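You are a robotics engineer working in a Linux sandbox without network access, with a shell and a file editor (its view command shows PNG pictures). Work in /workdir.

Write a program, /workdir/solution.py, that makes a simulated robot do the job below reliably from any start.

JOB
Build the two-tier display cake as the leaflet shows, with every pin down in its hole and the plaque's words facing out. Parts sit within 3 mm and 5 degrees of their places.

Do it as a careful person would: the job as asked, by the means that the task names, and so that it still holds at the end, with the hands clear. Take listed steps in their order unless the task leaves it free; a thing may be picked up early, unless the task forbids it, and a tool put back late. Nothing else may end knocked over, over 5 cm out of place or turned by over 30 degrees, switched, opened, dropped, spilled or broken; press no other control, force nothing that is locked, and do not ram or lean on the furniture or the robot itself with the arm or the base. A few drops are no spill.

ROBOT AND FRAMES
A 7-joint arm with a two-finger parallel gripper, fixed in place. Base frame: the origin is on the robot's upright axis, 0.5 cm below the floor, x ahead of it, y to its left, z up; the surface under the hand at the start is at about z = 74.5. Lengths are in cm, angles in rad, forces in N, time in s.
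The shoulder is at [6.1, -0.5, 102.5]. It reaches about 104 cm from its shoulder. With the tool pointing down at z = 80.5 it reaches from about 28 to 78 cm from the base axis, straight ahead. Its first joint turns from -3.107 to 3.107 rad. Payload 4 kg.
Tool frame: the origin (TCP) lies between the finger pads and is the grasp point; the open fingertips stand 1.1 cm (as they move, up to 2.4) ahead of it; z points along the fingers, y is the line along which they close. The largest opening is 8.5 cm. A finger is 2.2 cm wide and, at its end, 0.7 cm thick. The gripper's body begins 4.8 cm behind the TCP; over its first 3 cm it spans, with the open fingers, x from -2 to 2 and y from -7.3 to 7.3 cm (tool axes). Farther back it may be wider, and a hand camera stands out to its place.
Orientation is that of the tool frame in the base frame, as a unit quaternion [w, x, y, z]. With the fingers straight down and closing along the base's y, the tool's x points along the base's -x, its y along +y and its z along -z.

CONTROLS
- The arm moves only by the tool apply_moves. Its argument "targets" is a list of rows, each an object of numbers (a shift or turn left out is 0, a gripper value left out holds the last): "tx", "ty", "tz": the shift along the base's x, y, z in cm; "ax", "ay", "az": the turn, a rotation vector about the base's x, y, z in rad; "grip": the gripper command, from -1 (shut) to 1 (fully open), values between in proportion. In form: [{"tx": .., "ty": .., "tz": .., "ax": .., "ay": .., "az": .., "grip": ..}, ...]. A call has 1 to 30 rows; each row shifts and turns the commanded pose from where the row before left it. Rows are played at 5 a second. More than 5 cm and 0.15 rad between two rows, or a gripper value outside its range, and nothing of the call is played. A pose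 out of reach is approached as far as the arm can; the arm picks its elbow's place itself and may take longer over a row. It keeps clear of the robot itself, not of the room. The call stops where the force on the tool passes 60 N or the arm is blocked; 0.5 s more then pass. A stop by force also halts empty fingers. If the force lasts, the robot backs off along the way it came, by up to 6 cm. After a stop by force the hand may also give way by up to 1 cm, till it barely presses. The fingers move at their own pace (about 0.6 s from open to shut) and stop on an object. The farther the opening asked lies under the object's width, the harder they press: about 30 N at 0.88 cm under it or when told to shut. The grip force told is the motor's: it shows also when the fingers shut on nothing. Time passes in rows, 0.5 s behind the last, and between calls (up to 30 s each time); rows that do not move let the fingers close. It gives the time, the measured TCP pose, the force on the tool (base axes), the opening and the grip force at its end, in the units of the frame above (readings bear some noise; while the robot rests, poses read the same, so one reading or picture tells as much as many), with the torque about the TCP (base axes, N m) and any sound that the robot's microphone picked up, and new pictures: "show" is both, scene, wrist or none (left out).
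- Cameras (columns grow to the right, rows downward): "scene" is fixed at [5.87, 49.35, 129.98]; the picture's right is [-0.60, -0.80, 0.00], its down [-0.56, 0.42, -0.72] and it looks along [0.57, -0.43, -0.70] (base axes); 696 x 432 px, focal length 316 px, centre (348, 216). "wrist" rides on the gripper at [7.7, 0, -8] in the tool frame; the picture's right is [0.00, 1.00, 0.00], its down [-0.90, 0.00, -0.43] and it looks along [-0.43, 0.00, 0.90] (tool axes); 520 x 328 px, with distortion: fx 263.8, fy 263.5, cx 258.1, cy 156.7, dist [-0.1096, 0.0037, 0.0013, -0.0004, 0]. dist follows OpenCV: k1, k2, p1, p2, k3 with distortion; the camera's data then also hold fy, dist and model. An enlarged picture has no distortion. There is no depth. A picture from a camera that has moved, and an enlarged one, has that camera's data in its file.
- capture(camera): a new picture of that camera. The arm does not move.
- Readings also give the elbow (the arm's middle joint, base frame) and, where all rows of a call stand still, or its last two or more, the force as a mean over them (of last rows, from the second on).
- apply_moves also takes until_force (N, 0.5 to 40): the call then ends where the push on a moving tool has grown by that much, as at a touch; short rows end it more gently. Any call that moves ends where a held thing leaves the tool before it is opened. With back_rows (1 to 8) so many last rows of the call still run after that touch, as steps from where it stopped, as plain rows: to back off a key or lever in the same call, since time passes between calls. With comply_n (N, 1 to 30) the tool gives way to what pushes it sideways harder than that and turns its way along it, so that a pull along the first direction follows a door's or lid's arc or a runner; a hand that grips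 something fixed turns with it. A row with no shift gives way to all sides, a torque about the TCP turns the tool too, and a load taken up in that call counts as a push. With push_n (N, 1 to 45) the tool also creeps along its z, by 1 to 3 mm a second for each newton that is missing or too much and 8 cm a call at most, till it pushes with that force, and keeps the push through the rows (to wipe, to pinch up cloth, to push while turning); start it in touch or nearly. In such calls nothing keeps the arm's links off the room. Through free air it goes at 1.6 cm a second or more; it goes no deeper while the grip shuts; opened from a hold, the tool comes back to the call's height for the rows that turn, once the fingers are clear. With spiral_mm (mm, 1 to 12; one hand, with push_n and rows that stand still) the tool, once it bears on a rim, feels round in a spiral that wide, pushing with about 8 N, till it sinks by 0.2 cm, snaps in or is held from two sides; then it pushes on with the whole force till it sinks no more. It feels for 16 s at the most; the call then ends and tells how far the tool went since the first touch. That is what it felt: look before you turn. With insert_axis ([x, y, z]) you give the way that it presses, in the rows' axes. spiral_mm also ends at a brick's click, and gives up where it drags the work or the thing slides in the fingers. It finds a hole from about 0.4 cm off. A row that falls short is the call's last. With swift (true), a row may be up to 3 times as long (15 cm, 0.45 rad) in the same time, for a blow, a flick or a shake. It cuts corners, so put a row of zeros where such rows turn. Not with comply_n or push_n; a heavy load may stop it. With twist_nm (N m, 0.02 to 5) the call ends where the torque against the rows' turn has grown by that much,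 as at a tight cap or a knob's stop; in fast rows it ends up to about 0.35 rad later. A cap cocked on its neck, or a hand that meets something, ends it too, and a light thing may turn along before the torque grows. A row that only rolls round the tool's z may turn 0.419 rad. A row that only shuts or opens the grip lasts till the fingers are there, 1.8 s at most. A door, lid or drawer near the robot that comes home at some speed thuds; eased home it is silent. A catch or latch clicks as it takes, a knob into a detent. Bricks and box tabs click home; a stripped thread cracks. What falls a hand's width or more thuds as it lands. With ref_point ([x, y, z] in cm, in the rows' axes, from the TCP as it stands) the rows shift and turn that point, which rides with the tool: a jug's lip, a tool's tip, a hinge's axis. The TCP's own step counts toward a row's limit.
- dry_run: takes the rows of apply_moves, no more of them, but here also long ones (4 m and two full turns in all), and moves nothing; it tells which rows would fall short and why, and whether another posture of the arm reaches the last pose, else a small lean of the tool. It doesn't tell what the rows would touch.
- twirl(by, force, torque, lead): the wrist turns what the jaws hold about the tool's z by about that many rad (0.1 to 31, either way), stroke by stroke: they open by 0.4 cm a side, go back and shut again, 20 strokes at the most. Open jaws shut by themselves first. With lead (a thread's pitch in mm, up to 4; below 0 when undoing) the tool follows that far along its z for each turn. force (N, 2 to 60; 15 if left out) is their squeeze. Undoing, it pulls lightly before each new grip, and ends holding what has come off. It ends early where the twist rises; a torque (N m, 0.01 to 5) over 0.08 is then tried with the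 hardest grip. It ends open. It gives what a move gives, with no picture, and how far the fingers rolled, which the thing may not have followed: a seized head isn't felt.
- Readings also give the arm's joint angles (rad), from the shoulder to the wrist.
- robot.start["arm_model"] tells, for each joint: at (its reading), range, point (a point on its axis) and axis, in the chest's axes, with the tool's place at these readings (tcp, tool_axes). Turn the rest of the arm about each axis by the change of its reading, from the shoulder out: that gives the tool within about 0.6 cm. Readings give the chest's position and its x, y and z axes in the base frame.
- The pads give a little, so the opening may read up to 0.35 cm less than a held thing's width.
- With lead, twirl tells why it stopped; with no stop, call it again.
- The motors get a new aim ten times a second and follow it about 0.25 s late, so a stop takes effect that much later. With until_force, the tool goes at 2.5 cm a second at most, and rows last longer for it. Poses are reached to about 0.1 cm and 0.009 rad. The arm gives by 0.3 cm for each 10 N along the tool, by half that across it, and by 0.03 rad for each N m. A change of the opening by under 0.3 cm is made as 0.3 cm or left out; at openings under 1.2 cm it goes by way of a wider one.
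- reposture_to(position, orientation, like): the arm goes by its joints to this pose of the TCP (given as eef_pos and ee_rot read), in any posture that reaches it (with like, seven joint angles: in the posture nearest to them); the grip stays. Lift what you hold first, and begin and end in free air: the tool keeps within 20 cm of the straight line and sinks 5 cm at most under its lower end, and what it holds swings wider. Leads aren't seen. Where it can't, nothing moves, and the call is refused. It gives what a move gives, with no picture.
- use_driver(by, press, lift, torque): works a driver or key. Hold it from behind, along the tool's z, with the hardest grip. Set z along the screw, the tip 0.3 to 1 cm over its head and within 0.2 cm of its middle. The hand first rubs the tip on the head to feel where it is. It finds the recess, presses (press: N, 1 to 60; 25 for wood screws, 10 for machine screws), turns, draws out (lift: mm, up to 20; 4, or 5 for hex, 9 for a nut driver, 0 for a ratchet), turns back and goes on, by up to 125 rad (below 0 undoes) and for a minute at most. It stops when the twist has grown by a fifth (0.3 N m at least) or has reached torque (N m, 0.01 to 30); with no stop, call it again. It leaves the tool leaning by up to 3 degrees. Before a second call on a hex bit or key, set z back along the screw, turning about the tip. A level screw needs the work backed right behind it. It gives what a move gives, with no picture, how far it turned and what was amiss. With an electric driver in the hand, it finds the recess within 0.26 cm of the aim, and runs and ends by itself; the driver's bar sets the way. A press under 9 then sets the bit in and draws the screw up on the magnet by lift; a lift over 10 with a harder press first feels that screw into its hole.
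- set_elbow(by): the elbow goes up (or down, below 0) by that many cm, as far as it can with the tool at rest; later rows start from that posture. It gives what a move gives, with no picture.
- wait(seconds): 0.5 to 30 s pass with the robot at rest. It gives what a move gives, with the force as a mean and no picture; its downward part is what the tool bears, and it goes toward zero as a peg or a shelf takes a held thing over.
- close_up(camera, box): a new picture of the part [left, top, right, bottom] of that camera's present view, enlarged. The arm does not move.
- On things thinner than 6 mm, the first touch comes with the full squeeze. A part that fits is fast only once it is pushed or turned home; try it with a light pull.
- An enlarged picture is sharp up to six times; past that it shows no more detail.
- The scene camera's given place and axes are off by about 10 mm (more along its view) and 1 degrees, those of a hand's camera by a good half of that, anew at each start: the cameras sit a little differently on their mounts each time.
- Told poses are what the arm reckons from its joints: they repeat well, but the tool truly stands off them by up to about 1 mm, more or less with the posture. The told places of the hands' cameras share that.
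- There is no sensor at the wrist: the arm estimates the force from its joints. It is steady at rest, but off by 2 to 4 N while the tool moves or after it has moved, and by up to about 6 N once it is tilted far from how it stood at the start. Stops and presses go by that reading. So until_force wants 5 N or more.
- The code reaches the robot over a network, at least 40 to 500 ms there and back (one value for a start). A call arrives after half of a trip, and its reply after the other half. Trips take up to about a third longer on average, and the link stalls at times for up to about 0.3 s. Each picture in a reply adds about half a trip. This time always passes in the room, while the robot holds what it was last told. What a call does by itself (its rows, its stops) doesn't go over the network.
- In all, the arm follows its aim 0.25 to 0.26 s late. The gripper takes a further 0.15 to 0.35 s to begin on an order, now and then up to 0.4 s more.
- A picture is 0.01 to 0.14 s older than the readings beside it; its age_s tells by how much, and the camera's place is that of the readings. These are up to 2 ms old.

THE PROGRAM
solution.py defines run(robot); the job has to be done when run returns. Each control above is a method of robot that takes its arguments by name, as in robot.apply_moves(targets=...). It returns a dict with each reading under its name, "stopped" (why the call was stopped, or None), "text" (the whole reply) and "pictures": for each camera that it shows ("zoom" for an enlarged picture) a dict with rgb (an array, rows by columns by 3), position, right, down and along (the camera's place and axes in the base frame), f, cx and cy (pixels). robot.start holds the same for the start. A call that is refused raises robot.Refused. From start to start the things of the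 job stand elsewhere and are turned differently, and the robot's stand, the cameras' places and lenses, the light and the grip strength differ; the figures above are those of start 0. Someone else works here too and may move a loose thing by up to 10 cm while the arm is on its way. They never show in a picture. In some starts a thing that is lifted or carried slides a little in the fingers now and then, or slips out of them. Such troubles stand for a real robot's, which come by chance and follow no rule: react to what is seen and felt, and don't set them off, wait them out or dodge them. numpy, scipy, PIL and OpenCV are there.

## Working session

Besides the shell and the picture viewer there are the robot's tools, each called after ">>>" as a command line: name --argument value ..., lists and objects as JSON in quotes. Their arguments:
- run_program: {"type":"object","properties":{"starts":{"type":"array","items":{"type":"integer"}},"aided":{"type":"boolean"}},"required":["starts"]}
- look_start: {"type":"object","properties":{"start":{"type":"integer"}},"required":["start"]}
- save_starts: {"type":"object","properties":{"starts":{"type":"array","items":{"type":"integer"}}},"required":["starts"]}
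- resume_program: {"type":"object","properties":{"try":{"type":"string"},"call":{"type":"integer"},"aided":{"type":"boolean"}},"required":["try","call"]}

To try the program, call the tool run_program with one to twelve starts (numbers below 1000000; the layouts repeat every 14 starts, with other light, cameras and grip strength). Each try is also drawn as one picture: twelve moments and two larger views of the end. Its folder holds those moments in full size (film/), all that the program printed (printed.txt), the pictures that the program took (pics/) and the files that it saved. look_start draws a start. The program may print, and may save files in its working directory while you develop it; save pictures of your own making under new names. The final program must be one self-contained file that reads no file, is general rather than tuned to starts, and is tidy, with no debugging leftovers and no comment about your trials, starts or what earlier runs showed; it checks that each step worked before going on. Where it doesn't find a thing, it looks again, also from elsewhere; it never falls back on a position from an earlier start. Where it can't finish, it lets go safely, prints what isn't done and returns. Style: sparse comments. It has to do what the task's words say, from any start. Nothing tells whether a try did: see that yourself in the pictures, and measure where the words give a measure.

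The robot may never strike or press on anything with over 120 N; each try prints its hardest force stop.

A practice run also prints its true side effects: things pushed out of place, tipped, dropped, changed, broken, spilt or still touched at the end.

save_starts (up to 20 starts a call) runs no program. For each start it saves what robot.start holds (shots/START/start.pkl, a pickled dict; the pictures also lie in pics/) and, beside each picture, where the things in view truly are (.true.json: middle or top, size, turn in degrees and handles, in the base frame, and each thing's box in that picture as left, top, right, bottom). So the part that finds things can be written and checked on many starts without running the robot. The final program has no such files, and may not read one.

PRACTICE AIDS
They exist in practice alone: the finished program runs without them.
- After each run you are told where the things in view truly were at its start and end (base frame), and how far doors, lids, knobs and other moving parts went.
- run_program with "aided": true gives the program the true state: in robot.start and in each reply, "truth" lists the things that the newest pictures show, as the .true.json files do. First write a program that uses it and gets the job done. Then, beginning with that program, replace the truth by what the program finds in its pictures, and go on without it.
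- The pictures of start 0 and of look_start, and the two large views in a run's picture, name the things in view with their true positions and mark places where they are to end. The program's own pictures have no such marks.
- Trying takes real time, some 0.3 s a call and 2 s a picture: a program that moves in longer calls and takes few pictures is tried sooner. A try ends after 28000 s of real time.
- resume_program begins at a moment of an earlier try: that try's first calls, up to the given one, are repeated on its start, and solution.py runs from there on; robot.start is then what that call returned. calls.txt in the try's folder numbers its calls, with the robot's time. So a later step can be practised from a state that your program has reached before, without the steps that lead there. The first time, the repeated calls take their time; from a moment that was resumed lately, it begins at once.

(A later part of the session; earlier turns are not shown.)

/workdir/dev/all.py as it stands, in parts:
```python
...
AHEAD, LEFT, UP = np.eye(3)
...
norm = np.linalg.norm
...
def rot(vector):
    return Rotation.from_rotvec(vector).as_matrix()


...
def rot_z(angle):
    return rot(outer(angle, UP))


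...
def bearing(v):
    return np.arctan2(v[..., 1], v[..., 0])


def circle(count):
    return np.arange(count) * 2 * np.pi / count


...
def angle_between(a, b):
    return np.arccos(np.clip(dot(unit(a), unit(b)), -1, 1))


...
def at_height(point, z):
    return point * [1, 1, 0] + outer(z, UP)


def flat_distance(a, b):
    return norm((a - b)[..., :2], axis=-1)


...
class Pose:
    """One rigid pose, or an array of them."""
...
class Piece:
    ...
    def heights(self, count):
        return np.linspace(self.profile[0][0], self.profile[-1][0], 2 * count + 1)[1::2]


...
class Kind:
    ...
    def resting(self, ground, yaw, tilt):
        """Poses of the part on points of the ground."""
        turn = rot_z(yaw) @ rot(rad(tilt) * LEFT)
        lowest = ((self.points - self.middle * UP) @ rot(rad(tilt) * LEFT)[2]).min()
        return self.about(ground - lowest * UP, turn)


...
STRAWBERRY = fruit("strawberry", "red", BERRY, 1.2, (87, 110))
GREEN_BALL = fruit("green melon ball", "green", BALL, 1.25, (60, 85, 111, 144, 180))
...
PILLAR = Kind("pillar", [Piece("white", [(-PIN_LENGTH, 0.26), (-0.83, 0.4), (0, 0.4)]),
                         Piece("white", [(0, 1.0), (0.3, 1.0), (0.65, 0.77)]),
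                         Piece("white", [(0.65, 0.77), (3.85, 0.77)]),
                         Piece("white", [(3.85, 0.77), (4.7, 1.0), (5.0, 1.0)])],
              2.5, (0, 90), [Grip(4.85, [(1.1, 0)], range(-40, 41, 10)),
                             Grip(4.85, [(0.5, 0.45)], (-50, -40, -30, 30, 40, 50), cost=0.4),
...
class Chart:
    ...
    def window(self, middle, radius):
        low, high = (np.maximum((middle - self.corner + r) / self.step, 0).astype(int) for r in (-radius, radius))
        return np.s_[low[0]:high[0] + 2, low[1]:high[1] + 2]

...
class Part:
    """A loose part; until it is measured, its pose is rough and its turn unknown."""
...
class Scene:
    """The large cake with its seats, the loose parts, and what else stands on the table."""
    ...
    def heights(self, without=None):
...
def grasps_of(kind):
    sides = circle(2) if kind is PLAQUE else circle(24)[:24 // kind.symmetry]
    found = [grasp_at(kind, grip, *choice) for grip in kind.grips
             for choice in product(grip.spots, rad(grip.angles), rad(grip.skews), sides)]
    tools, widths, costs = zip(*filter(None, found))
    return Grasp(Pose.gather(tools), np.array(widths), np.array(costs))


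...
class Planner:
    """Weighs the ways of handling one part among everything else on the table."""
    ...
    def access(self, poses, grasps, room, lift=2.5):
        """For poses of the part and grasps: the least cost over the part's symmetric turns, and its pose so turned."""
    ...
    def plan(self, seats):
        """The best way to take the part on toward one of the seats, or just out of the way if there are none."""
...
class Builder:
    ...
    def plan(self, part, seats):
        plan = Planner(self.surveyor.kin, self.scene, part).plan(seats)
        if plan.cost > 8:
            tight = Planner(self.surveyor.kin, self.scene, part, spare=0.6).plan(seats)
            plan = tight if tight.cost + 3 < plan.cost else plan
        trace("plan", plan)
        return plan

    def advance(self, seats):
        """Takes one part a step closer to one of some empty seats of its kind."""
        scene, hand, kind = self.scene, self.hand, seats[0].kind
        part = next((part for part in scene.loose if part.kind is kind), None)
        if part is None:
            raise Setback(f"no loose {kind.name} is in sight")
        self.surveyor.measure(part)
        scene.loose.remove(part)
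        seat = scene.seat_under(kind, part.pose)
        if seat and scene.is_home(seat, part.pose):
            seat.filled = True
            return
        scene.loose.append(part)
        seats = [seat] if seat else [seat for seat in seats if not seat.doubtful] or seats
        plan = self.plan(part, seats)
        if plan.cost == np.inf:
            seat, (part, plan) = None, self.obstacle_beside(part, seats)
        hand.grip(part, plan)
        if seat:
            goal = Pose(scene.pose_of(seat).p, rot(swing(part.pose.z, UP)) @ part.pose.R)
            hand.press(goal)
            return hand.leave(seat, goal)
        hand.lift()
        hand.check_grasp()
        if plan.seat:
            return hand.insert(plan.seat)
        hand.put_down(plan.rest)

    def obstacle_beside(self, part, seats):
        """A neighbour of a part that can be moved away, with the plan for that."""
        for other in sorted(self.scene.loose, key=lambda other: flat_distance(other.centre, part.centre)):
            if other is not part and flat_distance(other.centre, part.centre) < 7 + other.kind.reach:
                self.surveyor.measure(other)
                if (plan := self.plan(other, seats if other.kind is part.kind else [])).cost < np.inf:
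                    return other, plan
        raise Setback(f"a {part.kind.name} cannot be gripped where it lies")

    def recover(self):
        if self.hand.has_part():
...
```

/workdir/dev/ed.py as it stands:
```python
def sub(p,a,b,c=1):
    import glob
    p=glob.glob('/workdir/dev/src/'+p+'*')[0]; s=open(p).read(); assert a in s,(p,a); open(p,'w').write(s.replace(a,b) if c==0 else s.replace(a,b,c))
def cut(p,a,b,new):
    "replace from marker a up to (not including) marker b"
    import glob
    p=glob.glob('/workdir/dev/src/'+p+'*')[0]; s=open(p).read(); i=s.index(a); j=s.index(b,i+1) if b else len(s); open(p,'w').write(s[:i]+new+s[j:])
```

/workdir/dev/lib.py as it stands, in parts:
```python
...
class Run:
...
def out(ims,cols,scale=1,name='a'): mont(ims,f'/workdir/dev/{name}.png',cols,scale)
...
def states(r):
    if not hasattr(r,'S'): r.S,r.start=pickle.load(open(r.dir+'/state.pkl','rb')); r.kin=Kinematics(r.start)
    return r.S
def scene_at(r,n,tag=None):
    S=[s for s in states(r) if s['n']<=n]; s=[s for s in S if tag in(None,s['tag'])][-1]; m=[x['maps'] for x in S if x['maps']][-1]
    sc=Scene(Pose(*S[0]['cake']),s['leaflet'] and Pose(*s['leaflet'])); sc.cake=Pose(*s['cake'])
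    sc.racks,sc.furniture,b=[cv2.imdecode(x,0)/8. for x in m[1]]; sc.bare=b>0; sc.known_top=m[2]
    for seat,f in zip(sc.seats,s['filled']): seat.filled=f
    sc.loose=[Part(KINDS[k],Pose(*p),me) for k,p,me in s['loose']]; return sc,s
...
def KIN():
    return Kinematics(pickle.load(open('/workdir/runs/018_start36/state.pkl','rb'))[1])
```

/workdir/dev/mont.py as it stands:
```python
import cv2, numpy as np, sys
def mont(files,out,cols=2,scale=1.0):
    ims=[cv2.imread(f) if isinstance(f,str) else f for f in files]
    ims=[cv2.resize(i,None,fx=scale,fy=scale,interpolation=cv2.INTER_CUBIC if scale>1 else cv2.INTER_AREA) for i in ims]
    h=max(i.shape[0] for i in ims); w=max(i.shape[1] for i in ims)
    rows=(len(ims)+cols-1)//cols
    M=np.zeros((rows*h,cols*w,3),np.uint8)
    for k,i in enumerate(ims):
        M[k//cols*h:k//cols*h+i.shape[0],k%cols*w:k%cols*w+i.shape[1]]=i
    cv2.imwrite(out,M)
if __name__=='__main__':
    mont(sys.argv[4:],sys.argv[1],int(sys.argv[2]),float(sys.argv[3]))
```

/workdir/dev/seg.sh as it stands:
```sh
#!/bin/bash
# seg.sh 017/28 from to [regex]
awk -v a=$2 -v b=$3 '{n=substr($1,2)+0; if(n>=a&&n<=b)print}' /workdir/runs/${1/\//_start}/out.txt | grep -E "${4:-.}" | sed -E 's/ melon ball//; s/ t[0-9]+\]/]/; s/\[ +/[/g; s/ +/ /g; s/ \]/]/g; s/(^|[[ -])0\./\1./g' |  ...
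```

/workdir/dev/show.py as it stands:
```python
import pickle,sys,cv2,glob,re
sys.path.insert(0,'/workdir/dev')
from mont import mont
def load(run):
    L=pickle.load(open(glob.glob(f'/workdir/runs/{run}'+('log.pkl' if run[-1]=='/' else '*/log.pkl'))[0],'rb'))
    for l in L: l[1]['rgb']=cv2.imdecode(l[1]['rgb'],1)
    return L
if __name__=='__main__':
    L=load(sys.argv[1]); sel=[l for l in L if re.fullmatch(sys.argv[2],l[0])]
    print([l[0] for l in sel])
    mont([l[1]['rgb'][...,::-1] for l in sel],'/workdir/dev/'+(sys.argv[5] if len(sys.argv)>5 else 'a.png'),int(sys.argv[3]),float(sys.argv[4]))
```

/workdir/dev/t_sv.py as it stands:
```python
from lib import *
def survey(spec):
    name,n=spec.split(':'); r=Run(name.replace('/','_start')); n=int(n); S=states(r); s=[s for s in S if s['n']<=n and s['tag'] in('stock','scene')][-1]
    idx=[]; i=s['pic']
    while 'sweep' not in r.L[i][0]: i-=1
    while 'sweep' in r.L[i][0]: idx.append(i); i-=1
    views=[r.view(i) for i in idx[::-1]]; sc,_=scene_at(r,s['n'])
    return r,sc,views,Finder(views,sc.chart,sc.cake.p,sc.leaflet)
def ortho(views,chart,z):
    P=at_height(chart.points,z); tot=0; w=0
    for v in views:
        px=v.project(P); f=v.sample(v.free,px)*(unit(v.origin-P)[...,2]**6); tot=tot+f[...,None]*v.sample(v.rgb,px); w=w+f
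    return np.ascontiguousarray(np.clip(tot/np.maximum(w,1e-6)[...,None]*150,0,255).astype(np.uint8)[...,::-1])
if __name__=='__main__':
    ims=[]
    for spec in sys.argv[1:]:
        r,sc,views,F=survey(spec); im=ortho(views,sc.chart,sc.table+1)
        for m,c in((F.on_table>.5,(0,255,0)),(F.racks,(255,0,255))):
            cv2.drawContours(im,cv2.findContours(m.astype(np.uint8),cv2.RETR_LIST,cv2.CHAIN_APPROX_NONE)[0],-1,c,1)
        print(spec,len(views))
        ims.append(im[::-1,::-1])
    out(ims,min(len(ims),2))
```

>>> run_program --starts '[77,78,80,81,82,83,84,85]' --aided true

```text
start 77: the program ran to its end; ended at 1928 s after 778 calls; force stops 0; side effects: none; picture: runs/038_start77/film.png
truly, at the start (base frame, cm): large display cake middle [47.2, 55.4, 78.7], turned -131.0 degrees; wax strawberry middle [22.4, 52.9, 76.1], turned -141.0 degrees; green melon ball middle [9.0, 58.4, 76.7], turned 17.0 degrees; orange melon ball middle [36.3, 45.3, 75.8], turned -35.0 degrees; wax strawberry middle [40.8, 39.5, 76.1], turned -139.0 degrees; green melon ball middle [24.5, 81.6, 76.6], turned -130.0 degrees; orange melon ball middle [19.6, 49.6, 75.8], turned -126.0 degrees; wax strawberry middle [13.4, 83.0, 76.1], turned -98.0 degrees; green melon ball middle [13.4, 72.7, 75.8], turned 105.0 degrees; orange melon ball middle [30.9, 78.9, 75.8], turned 167.0 degrees; cake pillar middle [64.4, 9.8, 77.9], turned -94.0 degrees; cake pillar middle [38.8, 29.0, 77.9], turned -80.0 degrees; cake pillar middle [71.9, 16.9, 77.9], turned 120.0 degrees; small display cake middle [67.5, 41.2, 79.7], turned -9.0 degrees; birthday candle middle [61.1, 18.6, 79.3], turned 140.0 degrees; birthday candle middle [49.9, 34.0, 79.3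], turned 140.0 degrees
truly, at the end (base frame, cm): large display cake middle [47.2, 55.4, 78.7], turned -131.0 degrees; wax strawberry middle [41.9, 60.1, 83.4], turned -52.0 degrees; green melon ball middle [40.2, 55.6, 83.1], turned 129.0 degrees; orange melon ball middle [41.7, 51.1, 83.1], turned 152.0 degrees; wax strawberry middle [54.0, 57.7, 83.4], turned 80.0 degrees; green melon ball middle [51.0, 61.5, 83.1], turned 171.0 degrees; orange melon ball middle [46.1, 62.4, 83.1], turned -139.0 degrees; wax strawberry middle [45.9, 48.5, 83.4], turned -118.0 degrees; green melon ball middle [50.7, 49.2, 83.1], turned -179.0 degrees; orange melon ball middle [53.9, 52.9, 83.1], turned -175.0 degrees; cake pillar middle [43.8, 54.3, 84.3], turned -2.0 degrees; cake pillar middle [50.0, 53.1, 84.3], turned -100.0 degrees; small display cake middle [47.3, 55.5, 91.4], turned -11.0 degrees; birthday candle middle [44.9, 52.6, 94.7], turned 129.0 degrees; birthday candle middle [46.1, 58.9, 94.7], turned -80.0 degrees; birthday candle middle [48.5, 51.9, 94.7], turned -36.0 degrees
[184 p66 t461] SETBACK a strawberry cannot be gripped where it lies
[778 p254 t1927] END 20 real 1231 cpu 99

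start 78: the program ran to its end; ended at 1712 s after 793 calls; force stops 0; side effects: none; picture: runs/038_start78/film.png
truly, at the start (base frame, cm): large display cake middle [47.6, 39.8, 77.0], turned -38.0 degrees; green melon ball middle [39.7, 67.8, 74.1], turned -25.0 degrees; orange melon ball middle [21.8, 39.6, 74.1], turned -140.0 degrees; wax strawberry middle [29.1, 68.6, 74.4], turned 80.0 degrees; wax strawberry middle [25.4, 28.6, 74.4], turned -121.0 degrees; green melon ball middle [43.3, 25.4, 74.9], turned -65.0 degrees; cake pillar middle [58.9, 20.3, 76.2], turned -143.0 degrees; cake pillar middle [41.2, 15.0, 76.2], turned -94.0 degrees; cake pillar middle [54.3, 23.8, 76.2], turned 179.0 degrees; small display cake middle [71.5, 30.5, 78.0], turned -28.0 degrees; birthday candle middle [64.3, 0.0, 77.6], turned 138.0 degrees; birthday candle middle [53.8, 15.7, 77.6], turned 138.0 degrees; birthday candle middle [57.2, 12.7, 77.6], turned 138.0 degrees; birthday candle middle [60.6, 9.6, 77.6], turned 138.0 degrees; birthday candle middle [64.0, 6.5, 77.6], turned 138.0 degrees; birthday candle middle [67.4, 3.4, 77.6], turned 138.0 degrees
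truly, at the end (base frame, cm): large display cake middle [47.5, 39.9, 77.0], turned -37.0 degrees; wax strawberry middle [44.8, 46.5, 81.7], turned -51.0 degrees; green melon ball middle [47.9, 32.8, 81.4], turned -122.0 degrees; orange melon ball middle [40.6, 38.3, 81.4], turned 43.0 degrees; wax strawberry middle [54.6, 39.0, 81.7], turned 110.0 degrees; green melon ball middle [53.5, 43.7, 81.4], turned 134.0 degrees; orange melon ball middle [52.4, 34.7, 81.4], turned -104.0 degrees; wax strawberry middle [43.3, 34.3, 81.7], turned -140.0 degrees; green melon ball middle [41.2, 43.2, 81.4], turned 144.0 degrees; orange melon ball middle [49.6, 46.6, 81.4], turned 59.0 degrees; cake pillar middle [44.0, 40.3, 82.6], turned -136.0 degrees; cake pillar middle [49.0, 36.6, 82.6], turned 124.0 degrees; cake pillar middle [49.7, 42.8, 82.6], turned -23.0 degrees; small display cake middle [47.6, 39.9, 89.7], turned -156.0 degrees; birthday candle middle [44.2, 38.4, 93.0], turned 101.0 degrees; birthday candle middle [50.6, 37.7, 93.0], turned -48.0 degrees
[425 p140 t957] SETBACK a orange melon ball slipped out of the fingers
[793 p262 t1712] END 20 real 1167 cpu 112

start 80: the program ran to its end; ended at 1647 s after 732 calls; force stops 0; side effects: none; picture: runs/038_start80/film.png
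truly, at the start (base frame, cm): large display cake middle [64.1, 20.8, 77.4], turned -98.0 degrees; wax strawberry middle [38.4, 22.9, 74.8], turned 169.0 degrees; green melon ball middle [55.0, 36.2, 74.5], turned -15.0 degrees; orange melon ball middle [69.9, 41.8, 75.3], turned -5.0 degrees; wax strawberry middle [43.0, 44.5, 74.8], turned -180.0 degrees; green melon ball middle [52.2, 64.4, 75.3], turned 45.0 degrees; orange melon ball middle [45.0, 33.5, 74.5], turned -64.0 degrees; wax strawberry middle [46.7, 21.0, 74.9], turned 163.0 degrees; green melon ball middle [77.6, 52.0, 74.7], turned -84.0 degrees; orange melon ball middle [57.1, 34.8, 75.3], turned -13.0 degrees; cake pillar middle [42.8, 18.5, 76.6], turned -113.0 degrees; cake pillar middle [51.4, -28.9, 76.6], turned 35.0 degrees; cake pillar middle [47.4, 7.4, 76.6], turned -44.0 degrees; small display cake middle [68.0, -3.2, 78.4], turned 114.0 degrees; birthday candle middle [44.1, -16.4, 78.0], turned 86.0 degrees; birthday candle middle [49.9, 1.6, 78.0], turned 86.0 degrees
truly, at the end (base frame, cm): large display cake middle [64.1, 20.8, 77.4], turned -98.0 degrees; wax strawberry middle [57.1, 21.7, 82.2], turned 70.0 degrees; orange melon ball middle [59.4, 26.0, 81.8], turned -40.0 degrees; wax strawberry middle [66.8, 14.2, 82.2], turned 3.0 degrees; green melon ball middle [58.2, 17.0, 81.8], turned 98.0 degrees; orange melon ball middle [62.0, 14.0, 81.8], turned -16.0 degrees; green melon ball middle [70.4, 17.4, 81.8], turned -179.0 degrees; cake pillar middle [62.0, 17.9, 83.0], turned -121.0 degrees; small display cake middle [64.1, 20.8, 90.1], turned -98.0 degrees; birthday candle middle [64.6, 24.5, 93.4], turned 124.0 degrees; birthday candle middle [67.1, 18.5, 93.4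], turned 153.0 degrees; birthday candle middle [61.2, 23.0, 93.4], turned 138.0 degrees; birthday candle middle [63.6, 17.1, 93.4], turned -71.0 degrees; birthday candle middle [60.7, 19.4, 93.4], turned 3.0 degrees; birthday candle middle [67.6, 22.2, 93.4], turned -12.0 degrees; birthday plaque middle [53.5, 22.2, 76.9], turned -98.0 degrees
[732 p238 t1647] END 20 real 1148 cpu 89

start 81: the program ran to its end; ended at 1536 s after 752 calls; force stops 0; side effects: none; picture: runs/038_start81/film.png
truly, at the start (base frame, cm): large display cake middle [48.8, 34.9, 77.9], turned 14.0 degrees; wax strawberry middle [37.5, 70.3, 75.3], turned 179.0 degrees; green melon ball middle [64.2, 52.2, 75.0], turned -126.0 degrees; orange melon ball middle [51.0, 65.2, 75.0], turned 44.0 degrees; wax strawberry middle [34.0, 44.7, 75.4], turned 152.0 degrees; green melon ball middle [62.0, 65.1, 75.8], turned -143.0 degrees; orange melon ball middle [46.2, 48.4, 75.5], turned 38.0 degrees; wax strawberry middle [29.8, 59.7, 75.3], turned -78.0 degrees; green melon ball middle [32.8, 34.9, 75.0], turned 148.0 degrees; orange melon ball middle [27.9, 57.4, 75.6], turned -46.0 degrees; cake pillar middle [56.5, -7.8, 77.1], turned 111.0 degrees; cake pillar middle [63.7, -9.0, 77.1], turned 125.0 degrees; cake pillar middle [34.3, 19.6, 77.1], turned -154.0 degrees; small display cake middle [61.6, 14.5, 78.9], turned -24.0 degrees; birthday candle middle [43.2, -5.7, 78.5], turned 103.0 degrees; birthday candle middle [43.5, 13.3, 78.5], turned 103.0 degrees
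truly, at the end (base frame, cm): large display cake middle [48.8, 34.9, 77.9], turned 14.0 degrees; wax strawberry middle [53.9, 39.8, 82.7], turned -63.0 degrees; green melon ball middle [42.3, 32.1, 82.3], turned -64.0 degrees; orange melon ball middle [44.9, 40.8, 82.3], turned 59.0 degrees; wax strawberry middle [50.5, 28.0, 82.7], turned 141.0 degrees; orange melon ball middle [55.9, 35.4, 82.3], turned -168.0 degrees; wax strawberry middle [42.0, 36.8, 82.7], turned -120.0 degrees; green melon ball middle [49.6, 41.9, 82.3], turned -175.0 degrees; orange melon ball middle [45.6, 28.5, 82.3], turned 134.0 degrees; cake pillar middle [48.0, 38.4, 83.5], turned -116.0 degrees; cake pillar middle [46.3, 32.4, 83.5], turned 78.0 degrees; small display cake middle [48.9, 34.8, 90.6], turned -107.0 degrees; birthday candle middle [51.4, 32.1, 93.9], turned 146.0 degrees; birthday candle middle [45.3, 34.0, 93.9], turned 85.0 degrees; birthday candle middle [46.3, 37.5, 93.9], turned -94.0 degrees; birthday candle middle [47.8, 31.3, 93.9], turned -94.0 degrees
[752 p242 t1536] END 20 real 1066 cpu 89

start 82: the program ran to its end; ended at 1464 s after 679 calls; force stops 0; side effects: none; picture: runs/038_start82/film.png
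truly, at the start (base frame, cm): large display cake middle [42.6, 42.2, 77.7], turned -53.0 degrees; wax strawberry middle [19.9, 77.2, 75.1], turned -79.0 degrees; green melon ball middle [38.1, 75.1, 74.8], turned -43.0 degrees; orange melon ball middle [36.8, 55.4, 74.8], turned -164.0 degrees; wax strawberry middle [20.4, 45.5, 75.1], turned 97.0 degrees; green melon ball middle [16.4, 46.3, 75.3], turned 28.0 degrees; orange melon ball middle [0.6, 58.9, 74.8], turned -160.0 degrees; wax strawberry middle [43.6, 72.0, 75.1], turned -34.0 degrees; green melon ball middle [28.4, 41.3, 75.6], turned -61.0 degrees; orange melon ball middle [31.4, 71.2, 74.8], turned 154.0 degrees; cake pillar middle [16.5, 44.3, 76.9], turned -21.0 degrees; cake pillar middle [54.5, 24.7, 76.9], turned -60.0 degrees; cake pillar middle [42.3, 23.2, 76.9], turned -100.0 degrees; small display cake middle [67.1, 45.4, 78.7], turned -123.0 degrees; birthday candle middle [51.0, -2.0, 78.3], turned 124.0 degrees; birthday candle middle [44.7, 15.8, 78.3], turned 124.0 degrees
truly, at the end (base frame, cm): large display cake middle [42.6, 42.2, 77.7], turned -53.0 degrees; wax strawberry middle [41.8, 49.2, 82.4], turned -97.0 degrees; green melon ball middle [49.4, 44.3, 82.1], turned 87.0 degrees; orange melon ball middle [45.8, 35.8, 82.1], turned 47.0 degrees; wax strawberry middle [37.0, 37.9, 82.4], turned -83.0 degrees; green melon ball middle [41.0, 35.3, 82.1], turned 19.0 degrees; orange melon ball middle [46.5, 48.1, 82.1], turned -72.0 degrees; wax strawberry middle [49.1, 39.4, 82.4], turned -122.0 degrees; green melon ball middle [37.5, 47.0, 82.1], turned 83.0 degrees; orange melon ball middle [35.5, 42.6, 82.1], turned 146.0 degrees; cake pillar middle [43.0, 38.7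, 83.3], turned 91.0 degrees; cake pillar middle [45.5, 44.4, 83.3], turned 128.0 degrees; cake pillar middle [39.3, 43.6, 83.3], turned -93.0 degrees; small display cake middle [42.7, 42.3, 90.4], turned -53.0 degrees; birthday candle middle [44.9, 39.3, 93.7], turned -169.0 degrees; birthday candle middle [46.3, 42.7, 93.7], turned -170.0 degrees
[679 p223 t1464] END 20 real 1029 cpu 78

start 83: the program ran to its end; ended at 1401 s after 701 calls; force stops 0; side effects: none; picture: runs/038_start83/film.png
truly, at the start (base frame, cm): large display cake middle [52.9, 21.7, 78.4], turned -78.0 degrees; wax strawberry middle [32.9, 56.6, 75.9], turned -107.0 degrees; green melon ball middle [30.8, 59.6, 76.0], turned 10.0 degrees; orange melon ball middle [60.1, 38.8, 76.3], turned 73.0 degrees; wax strawberry middle [35.5, 43.1, 75.9], turned 89.0 degrees; green melon ball middle [34.7, 66.0, 75.5], turned 156.0 degrees; orange melon ball middle [49.4, 35.1, 76.0], turned -177.0 degrees; wax strawberry middle [30.8, 24.4, 75.8], turned 21.0 degrees; green melon ball middle [69.8, 43.3, 75.5], turned -174.0 degrees; orange melon ball middle [28.9, 44.9, 75.5], turned 57.0 degrees; cake pillar middle [37.5, 9.2, 77.6], turned -93.0 degrees; cake pillar middle [42.2, -30.5, 77.6], turned 9.0 degrees; cake pillar middle [36.4, -1.5, 77.6], turned 61.0 degrees; small display cake middle [64.3, -1.2, 79.4], turned -163.0 degrees; birthday candle middle [49.4, -16.7, 79.0], turned 112.0 degrees; birthday candle middle [46.7, 2.1, 79.0], turned 112.0 degrees
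truly, at the end (base frame, cm): large display cake middle [52.9, 21.7, 78.4], turned -78.0 degrees; wax strawberry middle [55.2, 28.4, 83.2], turned -126.0 degrees; green melon ball middle [60.0, 20.7, 82.9], turned -68.0 degrees; orange melon ball middle [46.7, 25.0, 82.9], turned -72.0 degrees; wax strawberry middle [57.7, 16.4, 83.2], turned -149.0 degrees; green melon ball middle [50.2, 28.3, 82.9], turned 105.0 degrees; orange melon ball middle [53.1, 14.6, 82.9], turned -97.0 degrees; wax strawberry middle [46.0, 20.2, 83.2], turned -62.0 degrees; green melon ball middle [48.6, 16.1, 82.9], turned -32.0 degrees; orange melon ball middle [59.0, 25.4, 82.9], turned -139.0 degrees; cake pillar middle [56.5, 22.4, 84.0], turned -156.0 degrees; cake pillar middle [50.6, 24.3, 84.0], turned 50.0 degrees; cake pillar middle [51.9, 18.2, 84.0], turned -137.0 degrees; small display cake middle [53.0, 21.7, 91.1], turned -78.0 degrees; birthday candle middle [50.2, 19.2, 94.4], turned -40.0 degrees; birthday candle middle [53.8, 18.0, 94.4], turned 154.0 degrees
[701 p230 t1401] END 20 real 1029 cpu 88

start 84: the program ran to its end; ended at 1435 s after 756 calls; force stops 0; side effects: none; picture: runs/038_start84/film.png
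truly, at the start (base frame, cm): large display cake middle [52.3, 22.6, 77.7], turned -81.0 degrees; wax strawberry middle [48.2, 36.3, 75.1], turned 117.0 degrees; green melon ball middle [33.0, 44.6, 75.3], turned -68.0 degrees; orange melon ball middle [33.9, 56.9, 75.0], turned -174.0 degrees; wax strawberry middle [54.6, 56.0, 75.1], turned 171.0 degrees; green melon ball middle [67.0, 45.4, 75.3], turned -117.0 degrees; orange melon ball middle [60.0, 46.1, 74.8], turned 134.0 degrees; wax strawberry middle [36.8, 24.9, 75.1], turned 91.0 degrees; green melon ball middle [48.4, 39.4, 75.5], turned -111.0 degrees; orange melon ball middle [26.6, 41.1, 74.8], turned 93.0 degrees; cake pillar middle [54.5, -26.7, 76.9], turned -32.0 degrees; cake pillar middle [55.3, -7.2, 76.9], turned -52.0 degrees; cake pillar middle [37.6, 16.7, 76.9], turned -59.0 degrees; small display cake middle [66.4, 1.1, 78.7], turned -143.0 degrees; birthday candle middle [41.1, -17.7, 78.3], turned 98.0 degrees; birthday candle middle [43.2, 1.2, 78.3], turned 98.0 degrees
truly, at the end (base frame, cm): large display cake middle [52.3, 22.6, 77.7], turned -81.0 degrees; wax strawberry middle [56.7, 17.0, 82.4], turned 37.0 degrees; green melon ball middle [47.6, 17.2, 82.1], turned 174.0 degrees; orange melon ball middle [52.1, 15.5, 82.1], turned 43.0 degrees; wax strawberry middle [54.9, 29.2, 82.4], turned -73.0 degrees; green melon ball middle [59.2, 21.2, 82.1], turned -6.0 degrees; orange melon ball middle [46.3, 26.3, 82.1], turned 71.0 degrees; wax strawberry middle [45.3, 21.5, 82.4], turned -19.0 degrees; green melon ball middle [50.0, 29.3, 82.1], turned -15.0 degrees; orange melon ball middle [58.5, 25.9, 82.1], turned -78.0 degrees; cake pillar middle [50.1, 25.4, 83.3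], turned 171.0 degrees; cake pillar middle [55.9, 23.1, 83.3], turned -58.0 degrees; cake pillar middle [51.0, 19.2, 83.3], turned -83.0 degrees; small display cake middle [52.4, 22.6, 90.4], turned -82.0 degrees; birthday candle middle [55.8, 21.2, 93.7], turned -179.0 degrees; birthday candle middle [51.8, 26.2, 93.7], turned -74.0 degrees
[756 p247 t1435] END 20 real 1031 cpu 94

start 85: the program ran to its end; ended at 1329 s after 704 calls; force stops 0; side effects: none; picture: runs/038_start85/film.png
truly, at the start (base frame, cm): large display cake middle [45.1, -36.4, 77.4], turned -126.0 degrees; wax strawberry middle [49.8, 5.4, 74.8], turned -42.0 degrees; green melon ball middle [70.4, 0.2, 75.0], turned -31.0 degrees; orange melon ball middle [59.0, -32.4, 74.5], turned 113.0 degrees; wax strawberry middle [81.8, -12.3, 74.8], turned -89.0 degrees; green melon ball middle [48.1, -6.4, 74.5], turned 58.0 degrees; orange melon ball middle [20.5, -33.1, 74.5], turned 179.0 degrees; wax strawberry middle [49.7, -21.1, 74.8], turned 17.0 degrees; green melon ball middle [41.8, 0.7, 75.3], turned 49.0 degrees; orange melon ball middle [69.5, -6.9, 75.3], turned -173.0 degrees; cake pillar middle [7.9, -63.8, 74.5], turned 122.0 degrees; cake pillar middle [15.2, -73.9, 76.6], turned 106.0 degrees; cake pillar middle [8.5, -67.3, 76.6], turned 60.0 degrees; small display cake middle [47.1, -65.8, 78.4], turned -98.0 degrees; birthday candle middle [10.7, -57.8, 78.0], turned 50.0 degrees; birthday candle middle [26.1, -46.8, 78.0], turned 50.0 degrees
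truly, at the end (base frame, cm): large display cake middle [45.1, -36.4, 77.4], turned -126.0 degrees; wax strawberry middle [39.3, -32.3, 82.2], turned 11.0 degrees; green melon ball middle [49.0, -42.3, 81.9], turned -50.0 degrees; orange melon ball middle [39.9, -41.4, 81.9], turned 169.0 degrees; wax strawberry middle [44.3, -43.5, 82.2], turned 53.0 degrees; green melon ball middle [38.0, -37.0, 81.9], turned 99.0 degrees; orange melon ball middle [51.9, -38.3, 81.9], turned 177.0 degrees; wax strawberry middle [51.5, -33.5, 82.2], turned 156.0 degrees; green melon ball middle [48.1, -30.0, 81.9], turned -95.0 degrees; orange melon ball middle [43.4, -29.6, 81.9], turned -109.0 degrees; cake pillar middle [45.4, -32.8, 83.0], turned -133.0 degrees; cake pillar middle [48.0, -38.6, 83.0], turned 114.0 degrees; cake pillar middle [41.8, -37.9, 83.0], turned 86.0 degrees; small display cake middle [45.0, -36.4, 90.1], turned -125.0 degrees; birthday candle middle [42.9, -39.5, 93.4], turned 149.0 degrees; birthday candle middle [41.3, -36.1, 93.4], turned -151.0 degrees
[704 p229 t1329] END 20 real 961 cpu 86
```

```bash
cd /workdir; ls runs/038_start85/film; python3 -c "
from PIL import Image
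im=Image.open('runs/038_start85/film.png'); print(im.size)"; W=220 dev/seg.sh 038/77 150 260 'plan|measured|SETB|beside'
```

```text
00_0s.png
01_37s.png
02_103s.png
03_151s.png
04_214s.png
05_301s.png
06_463s.png
07_641s.png
08_841s.png
09_983s.png
10_1150s.png
11_1329s.png
(1280, 1000)
[153 p56] measured strawberry [26.07 45.5 75.99] tilt 111.4 <true [-.06 .04 .02] tilt 110> 3
[153 p56] plan cost 2.58 lean 56 gamma 55 skew 0 gc .60 room 1.3 seat [7.1 . .]
[184 p66] measured strawberry [13.61 83.03 75.94] tilt 110.8 <true [.02 -.04 .08] tilt 110> 3
[184 p66] plan NONE
[184 p66] SETBACK a strawberry cannot be gripped where it lies
[242 p91] measured strawberry [13.62 83.02 76.] tilt 110.8 <true [.02 -.04 .01] tilt 110> 3
[242 p91] plan cost 8.18 lean 26 gamma 100 skew 50 gc 1.76 room 1.3 HOP [18.2 57.41 76.04] tilt 87.0
```

View /workdir/runs/038_start85/film.png

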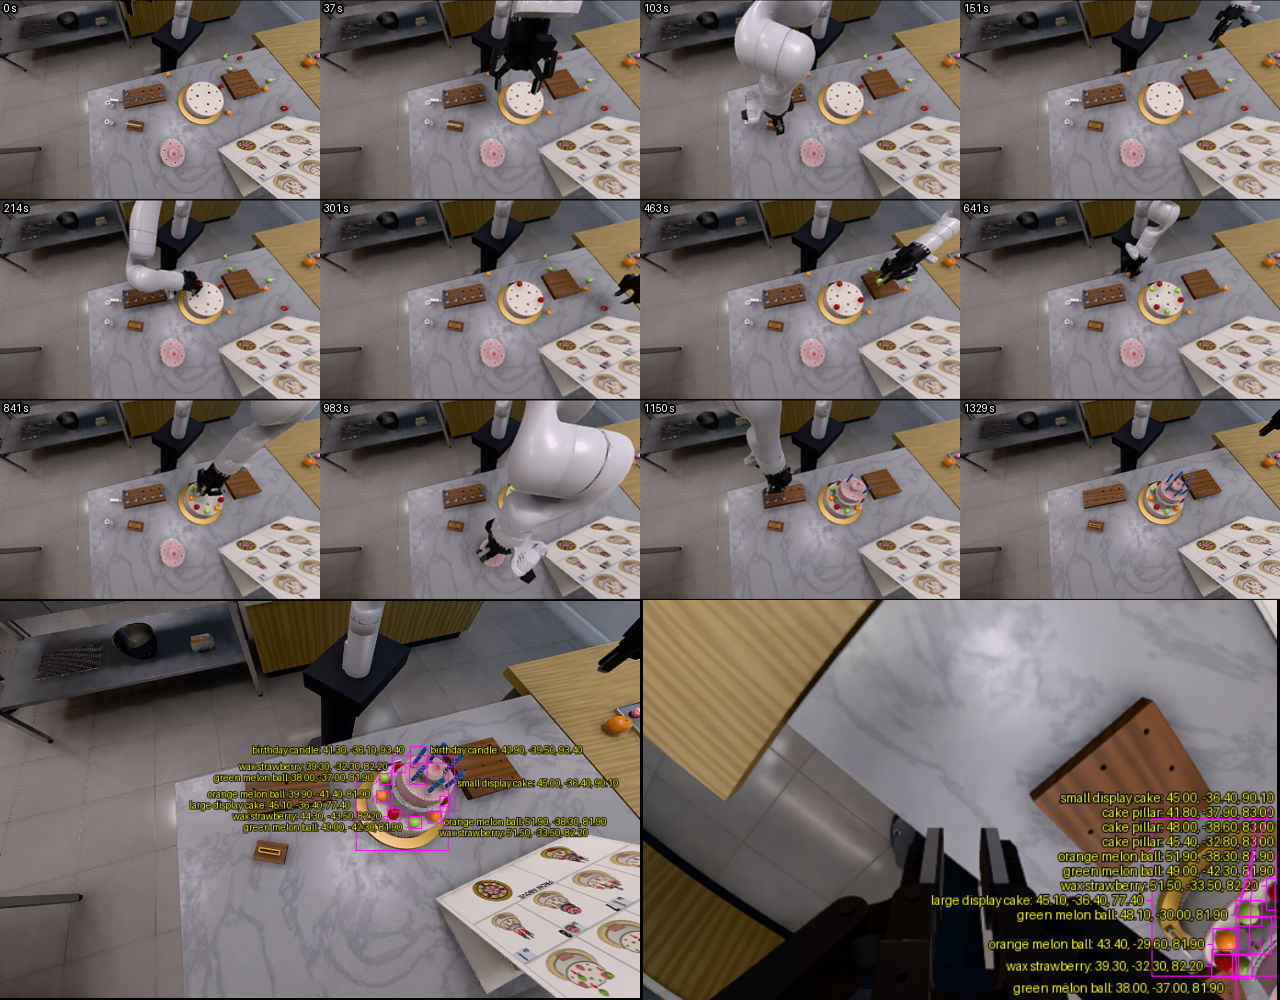

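```bash
cd /workdir; cat > dev/t_r.py <<'E'
from t_sv import *
r=Run('038_start77'); S=states(r); ims=[]
for c in(184,242):
    sc,_=scene_at(r,c,'plan'); part=min([p for p in sc.loose if p.kind is STRAWBERRY],key=lambda p:norm(p.centre-[13.6,83,76]))
    print(part.centre,part.pose.z,sc.table,flat_distance(part.centre,r.kin.shoulder))
    h=sc.heights()-sc.table; w=sc.chart.window(part.centre,16)
    im=cv2.applyColorMap(np.clip(h[w]*25,0,255).astype(np.uint8),cv2.COLORMAP_JET); ims.append(cv2.resize(im[::-1,::-1],(330,330),interpolation=0))
    _,_,views,F=survey(f'038/77:{c}'); 
    if c==242: ims.append(cv2.resize(ortho(views,sc.chart,sc.table+1)[w][::-1,::-1],(330,330)))
    for spare in (1,.6,.3):
        P=Planner(r.kin,sc,part,spare); G=grasps_of(STRAWBERRY); pose=Pose(part.pose.p, rot_z(bearing(part.pose.z)) @ rot(angle_between(part.pose.z, UP) * LEFT))
        print(spare,[(np.isfinite(P.access(pose[None],G,room)[0]).sum()) for room in(1.3,.6)])
out(ims,3)
E
python3 dev/t_r.py
```

```text
[13.61 83.03 75.94] [ 0.93 -0.05 -0.35] 74.75517902016045 83.38655931782914
1 [np.int64(0), np.int64(0)]
0.6 [np.int64(0), np.int64(0)]
0.3 [np.int64(7), np.int64(7)]
[13.62 83.02 76.  ] [ 0.93 -0.04 -0.35] 74.75517902016045 83.38290280474277
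1 [np.int64(0), np.int64(0)]
0.6 [np.int64(5), np.int64(5)]
0.3 [np.int64(8), np.int64(8)]
```

View /workdir/dev/a.png

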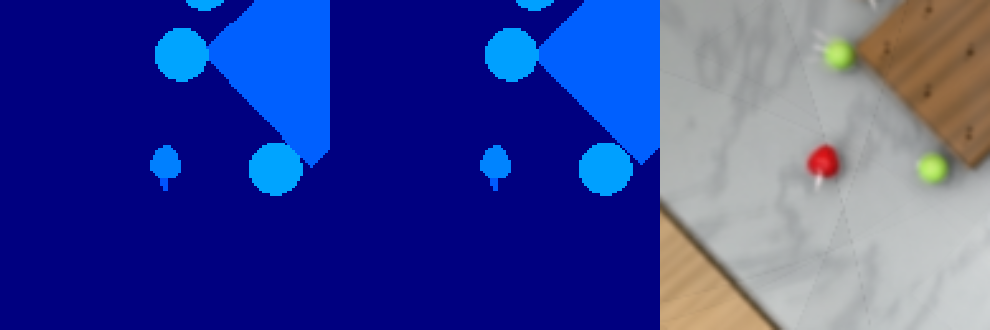

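```bash
cd /workdir; cat > dev/t_r.py <<'E'
from lib import *
kin=KIN(); sc=Scene(Pose(np.array([45.,45,82.3])),None)
for k in (STRAWBERRY,GREEN_BALL,PILLAR):
  for d in (26,80,84,88,92):
    res=[]
    for t in k.rests:
        n=[0,0]
        for yaw in circle(24)[:13]:
            part=Part(k,k.resting(at_height(kin.shoulder+d*AHEAD,sc.table),yaw,t),True)
            for i,spare in enumerate((.6,.3)):
                P=Planner(kin,sc,part,spare); n[i]+=not np.isfinite(P.access(part.pose[None],grasps_of(k),.6)[0]).any()
        res.append((t,*n))
    print(k.name,d,res)
E
python3 dev/t_r.py
```

```text
strawberry 26 [(87, 0, 0), (110, 0, 0)]
strawberry 80 [(87, 0, 0), (110, 0, 0)]
strawberry 84 [(87, 0, 0), (110, 0, 0)]
strawberry 88 [(87, 0, 0), (110, 0, 0)]
strawberry 92 [(87, 0, 0), (110, 0, 0)]
green melon ball 26 [(60, 0, 0), (85, 0, 0), (111, 0, 0), (144, 0, 0), (180, 0, 0)]
green melon ball 80 [(60, 0, 0), (85, 0, 0), (111, 0, 0), (144, 0, 0), (180, 0, 0)]
green melon ball 84 [(60, 0, 0), (85, 0, 0), (111, 0, 0), (144, 0, 0), (180, 0, 0)]
green melon ball 88 [(60, 0, 0), (85, 0, 0), (111, 0, 0), (144, 0, 0), (180, 0, 0)]
green melon ball 92 [(60, 0, 0), (85, 0, 0), (111, 0, 0), (144, 0, 0), (180, 0, 0)]
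pillar 26 [(0, 0, 0), (90, 0, 0)]
pillar 80 [(0, 0, 0), (90, 0, 0)]
pillar 84 [(0, 0, 0), (90, 5, 3)]
pillar 88 [(0, 0, 0), (90, 6, 5)]
pillar 92 [(0, 0, 0), (90, 8, 7)]
```

```bash
cd /workdir/dev; python3 - <<'E'
from ed import *
sub('90_',"""            seat, (part, plan) = None, self.obstacle_beside(part, seats)""","""            seat, (part, plan) = None, self.way_out(part, seats)""")
sub('90_','''    def obstacle_beside(self, part, seats):
        """A neighbour of a part that can be moved away, with the plan for that."""''','''    def way_out(self, part, seats):
        """For a part without a good grasp: a neighbour and a plan to move it away, or else the part and a tight grasp."""''')
sub('90_',"""                    return other, plan
""","""                    return other, plan
        if (plan := Planner(self.surveyor.kin, self.scene, part, spare=0.3).plan(seats)).cost < np.inf:
            return part, plan
""")
E
sed -n 60,135p src/10_base.py; cat src/30_view.py
```

```text
def wrap(angle):
    return (angle + np.pi) % (2 * np.pi) - np.pi


def angle_between(a, b):
    return np.arccos(np.clip(dot(unit(a), unit(b)), -1, 1))


def swing(a, b):
    """Rotation vector of the shortest turn from direction a to direction b."""
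    return unit(np.cross(a, b) + 1e-9 * AHEAD) * angle_between(a, b)[..., None]


def at_height(point, z):
    return point * [1, 1, 0] + outer(z, UP)


def flat_distance(a, b):
    return norm((a - b)[..., :2], axis=-1)


def ramp(value, zero, one):
    return np.clip((value - zero) / (one - zero), 0, 1)


def every(*choices):
    """All combinations of the choices, as one flat array for each."""
    return [grid.ravel() for grid in np.meshgrid(*choices, indexing="ij")]


def square(middle, half, step):
    return middle + np.stack(every(*[np.arange(-half, half + 0.01, step)] * 2, [0]), -1)


def meeting_points(origins, rays):
    """Where rays (views, ..., 3) from several origins come closest, and by how much they miss."""
    across = np.eye(3) - rays[..., :, None] * rays[..., None, :]
    origins = np.reshape(origins, (-1,) + (1,) * (rays.ndim - 2) + (3,))
    points = np.linalg.solve(across.sum(0) + 1e-9 * np.eye(3), (across @ origins[..., None]).sum(0))[..., 0]
    return points, norm(np.cross(points - origins, rays), axis=-1).max(0)


class Pose:
    """One rigid pose, or an array of them."""

    def __init__(self, p=np.zeros(3), R=np.eye(3)):
        count = np.broadcast_shapes(np.shape(p)[:-1], np.shape(R)[:-2])
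        self.p, self.R = p + np.zeros(count + (3,)), R + np.zeros(count + (3, 3))
        self.x, self.y, self.z = self.R[..., 0], self.R[..., 1], self.R[..., 2]

    @staticmethod
    def gather(poses):
        return Pose(np.vstack([pose.p.reshape(-1, 3) for pose in poses]),
                    np.vstack([pose.R.reshape(-1, 3, 3) for pose in poses]))

    def __getitem__(self, index):
        return Pose(self.p[index], self.R[index])

    def __matmul__(self, other):
        return Pose(self.p + dot(self.R, other.p[..., None, :]), self.R @ other.R)

    def inverse(self):
        back = np.swapaxes(self.R, -1, -2)
        return Pose(-dot(back, self.p[..., None, :]), back)

    def shifted(self, shift):
        return Pose(self.p + shift, self.R)

    def carry(self, points):
        return self.p[..., None, :] + points @ np.swapaxes(self.R, -1, -2)


# ---------------------------------------------------------------- pictures

# Hue in degrees (from, to), saturation (from, to) and brightness against the table's (from, to).
COLOURS = {
    "red": (-28, 16, 0.62, 2, 0.1, 9),
    "green": (60, 135, 0.24, 2, 0.15, 9),
    "orange": (15, 42, 0.45, 2, 0.25, 9),
    "gold": (22, 60, 0.3, 2, 0.8, 9),
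    "blue": (190, 255, 0.3, 2, 0.1, 9),
    "pink": (-50, 28, 0.1, 0.42, 0.85, 9),
    "icing": (-50, 22, 0.15, 0.55, 0.25, 9),
    "wood": (2, 42, 0.3, 2, 0.1, 1.25),
    "bright orange": (15, 42, 0.5, 2, 0.95, 9),
    "white": (-200, 200, -1, 0.38, 0.25, 9),
    "pale": (-200, 200, -1, 0.42, 0.15, 9),
    "any": (-200, 200, -1, 2, 0.1, 9),
    "plain": (-200, 200, -1, 0.17, 0.25, 9),
    "bare": (-200, 200, -1, 0.14, 0.72, 9),
}


def finger_tip(opening):
    return 2.4 - 1.3 * (max(opening - 0.9, 0) / 7.6) ** 2.4


def hand_boxes(opening):
    """The hand as boxes (x, y and z ranges) in the tool frame: fingers, linkage, body."""
    half, tip = opening / 2, finger_tip(opening)
    fingers = [(-1.1, 1.1, half, half + 0.7, tip - 0.6, tip), (-1.1, 1.1, half, half + 1.35, tip - 4.2, tip - 0.6)]
    linkage = [(-1.4, 1.4, half, half + 3.1, tip - 6.0, tip - 4.1), (-1.8, 1.8, 0, half / 2 + 5.2, -9.0, -4.4)]
    body = [(-3.8, 3.8, -3.8, 3.8, -35, -10), (-5.3, -3, -1.7, 1.7, -12, -8.3),
            (5.5, 9.4, -2.1, 2.1, -11.5, -8.4), (3, 7.6, -4.5, 4.5, -16.6, -13.4)]
    mirror = np.array([1, 1, -1, -1, 1, 1])
    return np.r_[fingers, fingers * mirror], np.r_[linkage, linkage * mirror], np.array(body)


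def box_points(box, spacing=99.0):
    """Points on the faces of a box."""
    ranges = np.reshape(box, (3, 2))
    points = np.stack(every(*[np.linspace(a, b, int(abs(b - a) / spacing) + 2) for a, b in ranges]), -1)
    return points[(points[..., None] == ranges).any((1, 2))]


class Mount:
    """How a camera truly sits against its told place, in its own axes."""

    def __init__(self):
        self.set(np.zeros(6))

    def set(self, values):
        self.shift, self.turn = values[:3], rot(values[3:])


def grey_of(picture):
    """The colour in which a picture shows the grey table."""
    pixels = picture["rgb"][::3, ::3].reshape(-1, 3).astype(float)
    high, low = pixels.max(1), pixels.min(1)
    plain = (low > 0.72 * high) & (high > 0.75 * np.median(high)) & (high < 245)
    return np.median(pixels[plain] if plain.sum() > 100 else pixels, 0) + 1


class View:
    """A picture with its camera model; colours are scaled so that the table is about 1."""

    def __init__(self, picture, mount, cast=None, opening=FULL_OPENING, load=NOTHING):
        self.picture, self.mount, self.tool, self.opening, self.load = picture, mount, None, opening, load
        self.told = Pose(picture["position"], np.array([picture["right"], picture["down"], picture["along"]]).T)
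        self.focal = np.array([picture["f"], picture.get("fy") or picture["f"]])
        self.middle = np.array([picture["cx"], picture["cy"]]) - 0.5
        self.dist = np.array(picture["dist"], float) if "dist" in picture else np.zeros(5)
        self.size = np.array(picture["rgb"].shape[1::-1])
        grey = grey_of(picture)
        grey = grey if cast is None else cast * grey.mean() / cast.mean()
        self.rgb = cv2.GaussianBlur((picture["rgb"] / grey).astype(np.float32), (0, 0), 0.7)
        self.layers = {}

    @property
    def origin(self):
        return self.told.p + self.told.R @ self.mount.shift

    @property
    def axes(self):
        return self.told.R @ self.mount.turn

    def distort(self, xy):
        if not self.dist.any():
            return xy
        k1, k2, p1, p2, k3 = self.dist
        x, y = xy[..., 0], xy[..., 1]
        r2 = np.minimum(x * x + y * y, 2.6)
        scale = 1 + r2 * (k1 + r2 * (k2 + r2 * k3))
        return np.stack([x * scale + 2 * p1 * x * y + p2 * (r2 + 2 * x * x),
                         y * scale + 2 * p2 * x * y + p1 * (r2 + 2 * y * y)], -1)

    def project(self, points):
        local = (points - self.origin) @ self.axes
        return self.distort(np.clip(local[..., :2] / np.maximum(local[..., 2:], 1e-3), -5, 5)) * self.focal + self.middle

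    def ray(self, pixels):
        xy = seen = (pixels - self.middle) / self.focal
        for _ in range(15):
            xy = xy + seen - self.distort(xy)
        return unit(np.concatenate([xy, np.ones_like(xy[..., :1])], -1) @ self.axes.T)

    def on_level(self, pixels, z):
        ray = self.ray(pixels)
        return self.origin + ray * ((z - self.origin[2]) / np.minimum(ray[..., 2], -1e-3))[..., None]

    def scale(self, point):
        """Pixels to the cm at a point."""
        return self.focal[0] / max((point - self.origin) @ self.axes[:, 2], 4.0)

    def sample(self, image, pixels):
        """An image's values at pixels; 0 outside of it."""
        flat = pixels.reshape(-1, 2).astype(np.float32)
        where = np.pad(flat, ((0, 512 - len(flat) % 512), (0, 0))).reshape(-1, 512, 2)
        values = cv2.remap(image, where, None, cv2.INTER_LINEAR).reshape((-1,) + image.shape[2:])
        return values[:len(flat)].reshape(pixels.shape[:-1] + image.shape[2:])

    def match(self, colour):
        """How well each pixel matches a named colour, from 0 to 1."""
        hue, saturation, value = cv2.split(cv2.cvtColor(self.rgb, cv2.COLOR_RGB2HSV))
        h0, h1, s0, s1, v0, v1 = COLOURS[colour]
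        off = abs((hue - (h0 + h1) / 2 + 180) % 360 - 180) - (h1 - h0) / 2
        return (ramp(off, 2, -2) * ramp(np.minimum(saturation - s0, s1 - saturation), -0.04, 0.04)
                * ramp(np.minimum(value - v0, v1 - value), -0.05, 0.05)).astype(np.float32)

    def layer(self, colour):
        """The match with a colour, or the brightness; only the latest few are kept."""
        if colour not in self.layers:
            self.layers = dict(list(self.layers.items())[-2:])
            self.layers[colour] = self.rgb.mean(2) if colour == "light" else self.match(colour)
        return self.layers[colour]

    def contrast(self, pixels, others):
        a, b = self.sample(self.rgb, pixels), self.sample(self.rgb, others)
        return np.tanh(7 * norm(a - b, axis=-1) / (norm(a + b, axis=-1) + 0.3))

    def blot(self, image, points):
        cv2.fillConvexPoly(image, cv2.convexHull(self.project(points).round().astype(np.int32)), 0)

    @cached_property
    def free(self):
        """1 where the hand does not hide the scene."""
        image = np.ones(self.rgb.shape[:2], np.float32)
        if self.tool is not None:
            fingers, linkage, _ = hand_boxes(self.opening - 0.2)
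            for box in np.r_[fingers, linkage[::2]] + [-0.15, 0.15, 0, 0, 0, 0.15]:
                self.blot(image, self.tool.carry(box_points(box)))
            self.blot(image, self.tool.carry(box_points([2, 2, -3, 3, -7.8, -5.4])))
            for _, x, _, y, _, z in linkage[::2]:
                outer_link = np.array([[x, abs(y), z - 0.3], [x, abs(y) / 2 + 4, -6], [x, 6.5, -7.8], [x, 1, -7.8]])
                self.blot(image, self.tool.carry(outer_link * [1, np.sign(y), 1]))
        if len(self.load):
            self.blot(image, self.tool.carry(self.load))
        return image

    def sees(self, points):
        return self.sample(self.free, self.project(points)) > 0.99

    def holes(self, near, dimmest=0.62):
        """Pixels of the small dark holes in bright surfaces at about the distance of a point."""
        scale = self.scale(near)
        green = self.rgb[..., 1]
        width = min(int(3.2 * scale), 200) | 1
        ground = cv2.medianBlur(np.clip(green * 100, 1, 255).astype(np.uint8), width) / 100
        shade = green / ground
        weight = ramp(shade, 0.92, 0.78)
        count, labels, stats, _ = cv2.connectedComponentsWithStats((weight > 0.1).astype(np.uint8))
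        found = []
        for label in range(1, count):
            x, y, w, h, area = stats[label]
            box = np.s_[y:y + h, x:x + w]
            whole = min(x, y, self.size[0] - x - w, self.size[1] - y - h) > 1 and self.free[box].all()
            if whole and 0.08 < area / scale ** 2 < 3 and area > 0.55 * w * h and shade[box].min() < 0.6 \
                    and ground[box].mean() > dimmest:
                moments = cv2.moments(weight[box] * (labels[box] == label))
                found.append([x + moments["m10"] / moments["m00"], y + moments["m01"] / moments["m00"]])
        return np.reshape(found, (-1, 2))


class Camera:
    """The camera on the hand."""

    def __init__(self, robot, arm):
        self.robot, self.arm, self.mount, self.casts = robot, arm, Mount(), {}
        self.first = View(robot.start["pictures"]["wrist"], self.mount)
        self.on_tool = arm.pose.inverse() @ self.first.told

    def view(self, reply, name, load=NOTHING):
        view = View(reply["pictures"][name], self.mount, self.casts.get(name), self.arm.opening, load)
        tool = view.told @ self.on_tool.inverse()
        view.tool = self.arm.pose = Pose(tool.p, rot(rotvec(tool.R)))
        return view

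    def wide(self):
        return self.view(self.robot.capture(camera="wrist"), "wrist", self.arm.load)

    def close(self, point, radius):
        """An enlarged picture of what lies within a radius of a point."""
        like = self.first
        point = (like.told @ (self.arm.pose @ self.on_tool).inverse() @ Pose(point)).p
        half = like.size * np.clip(radius * like.scale(point) / like.size[1], 0.08, 0.45)
        middle = np.clip(like.project(point), half + 1, like.size - half - 1)
        return self.view(self.robot.close_up(camera="wrist", box=np.r_[middle - half, middle + half].tolist()), "zoom")

    def learn_colours(self, views, point):
        self.casts = {"wrist": np.median([grey_of(view.picture) for view in views], 0),
                      "zoom": grey_of(self.close(point, 99).picture)}
```

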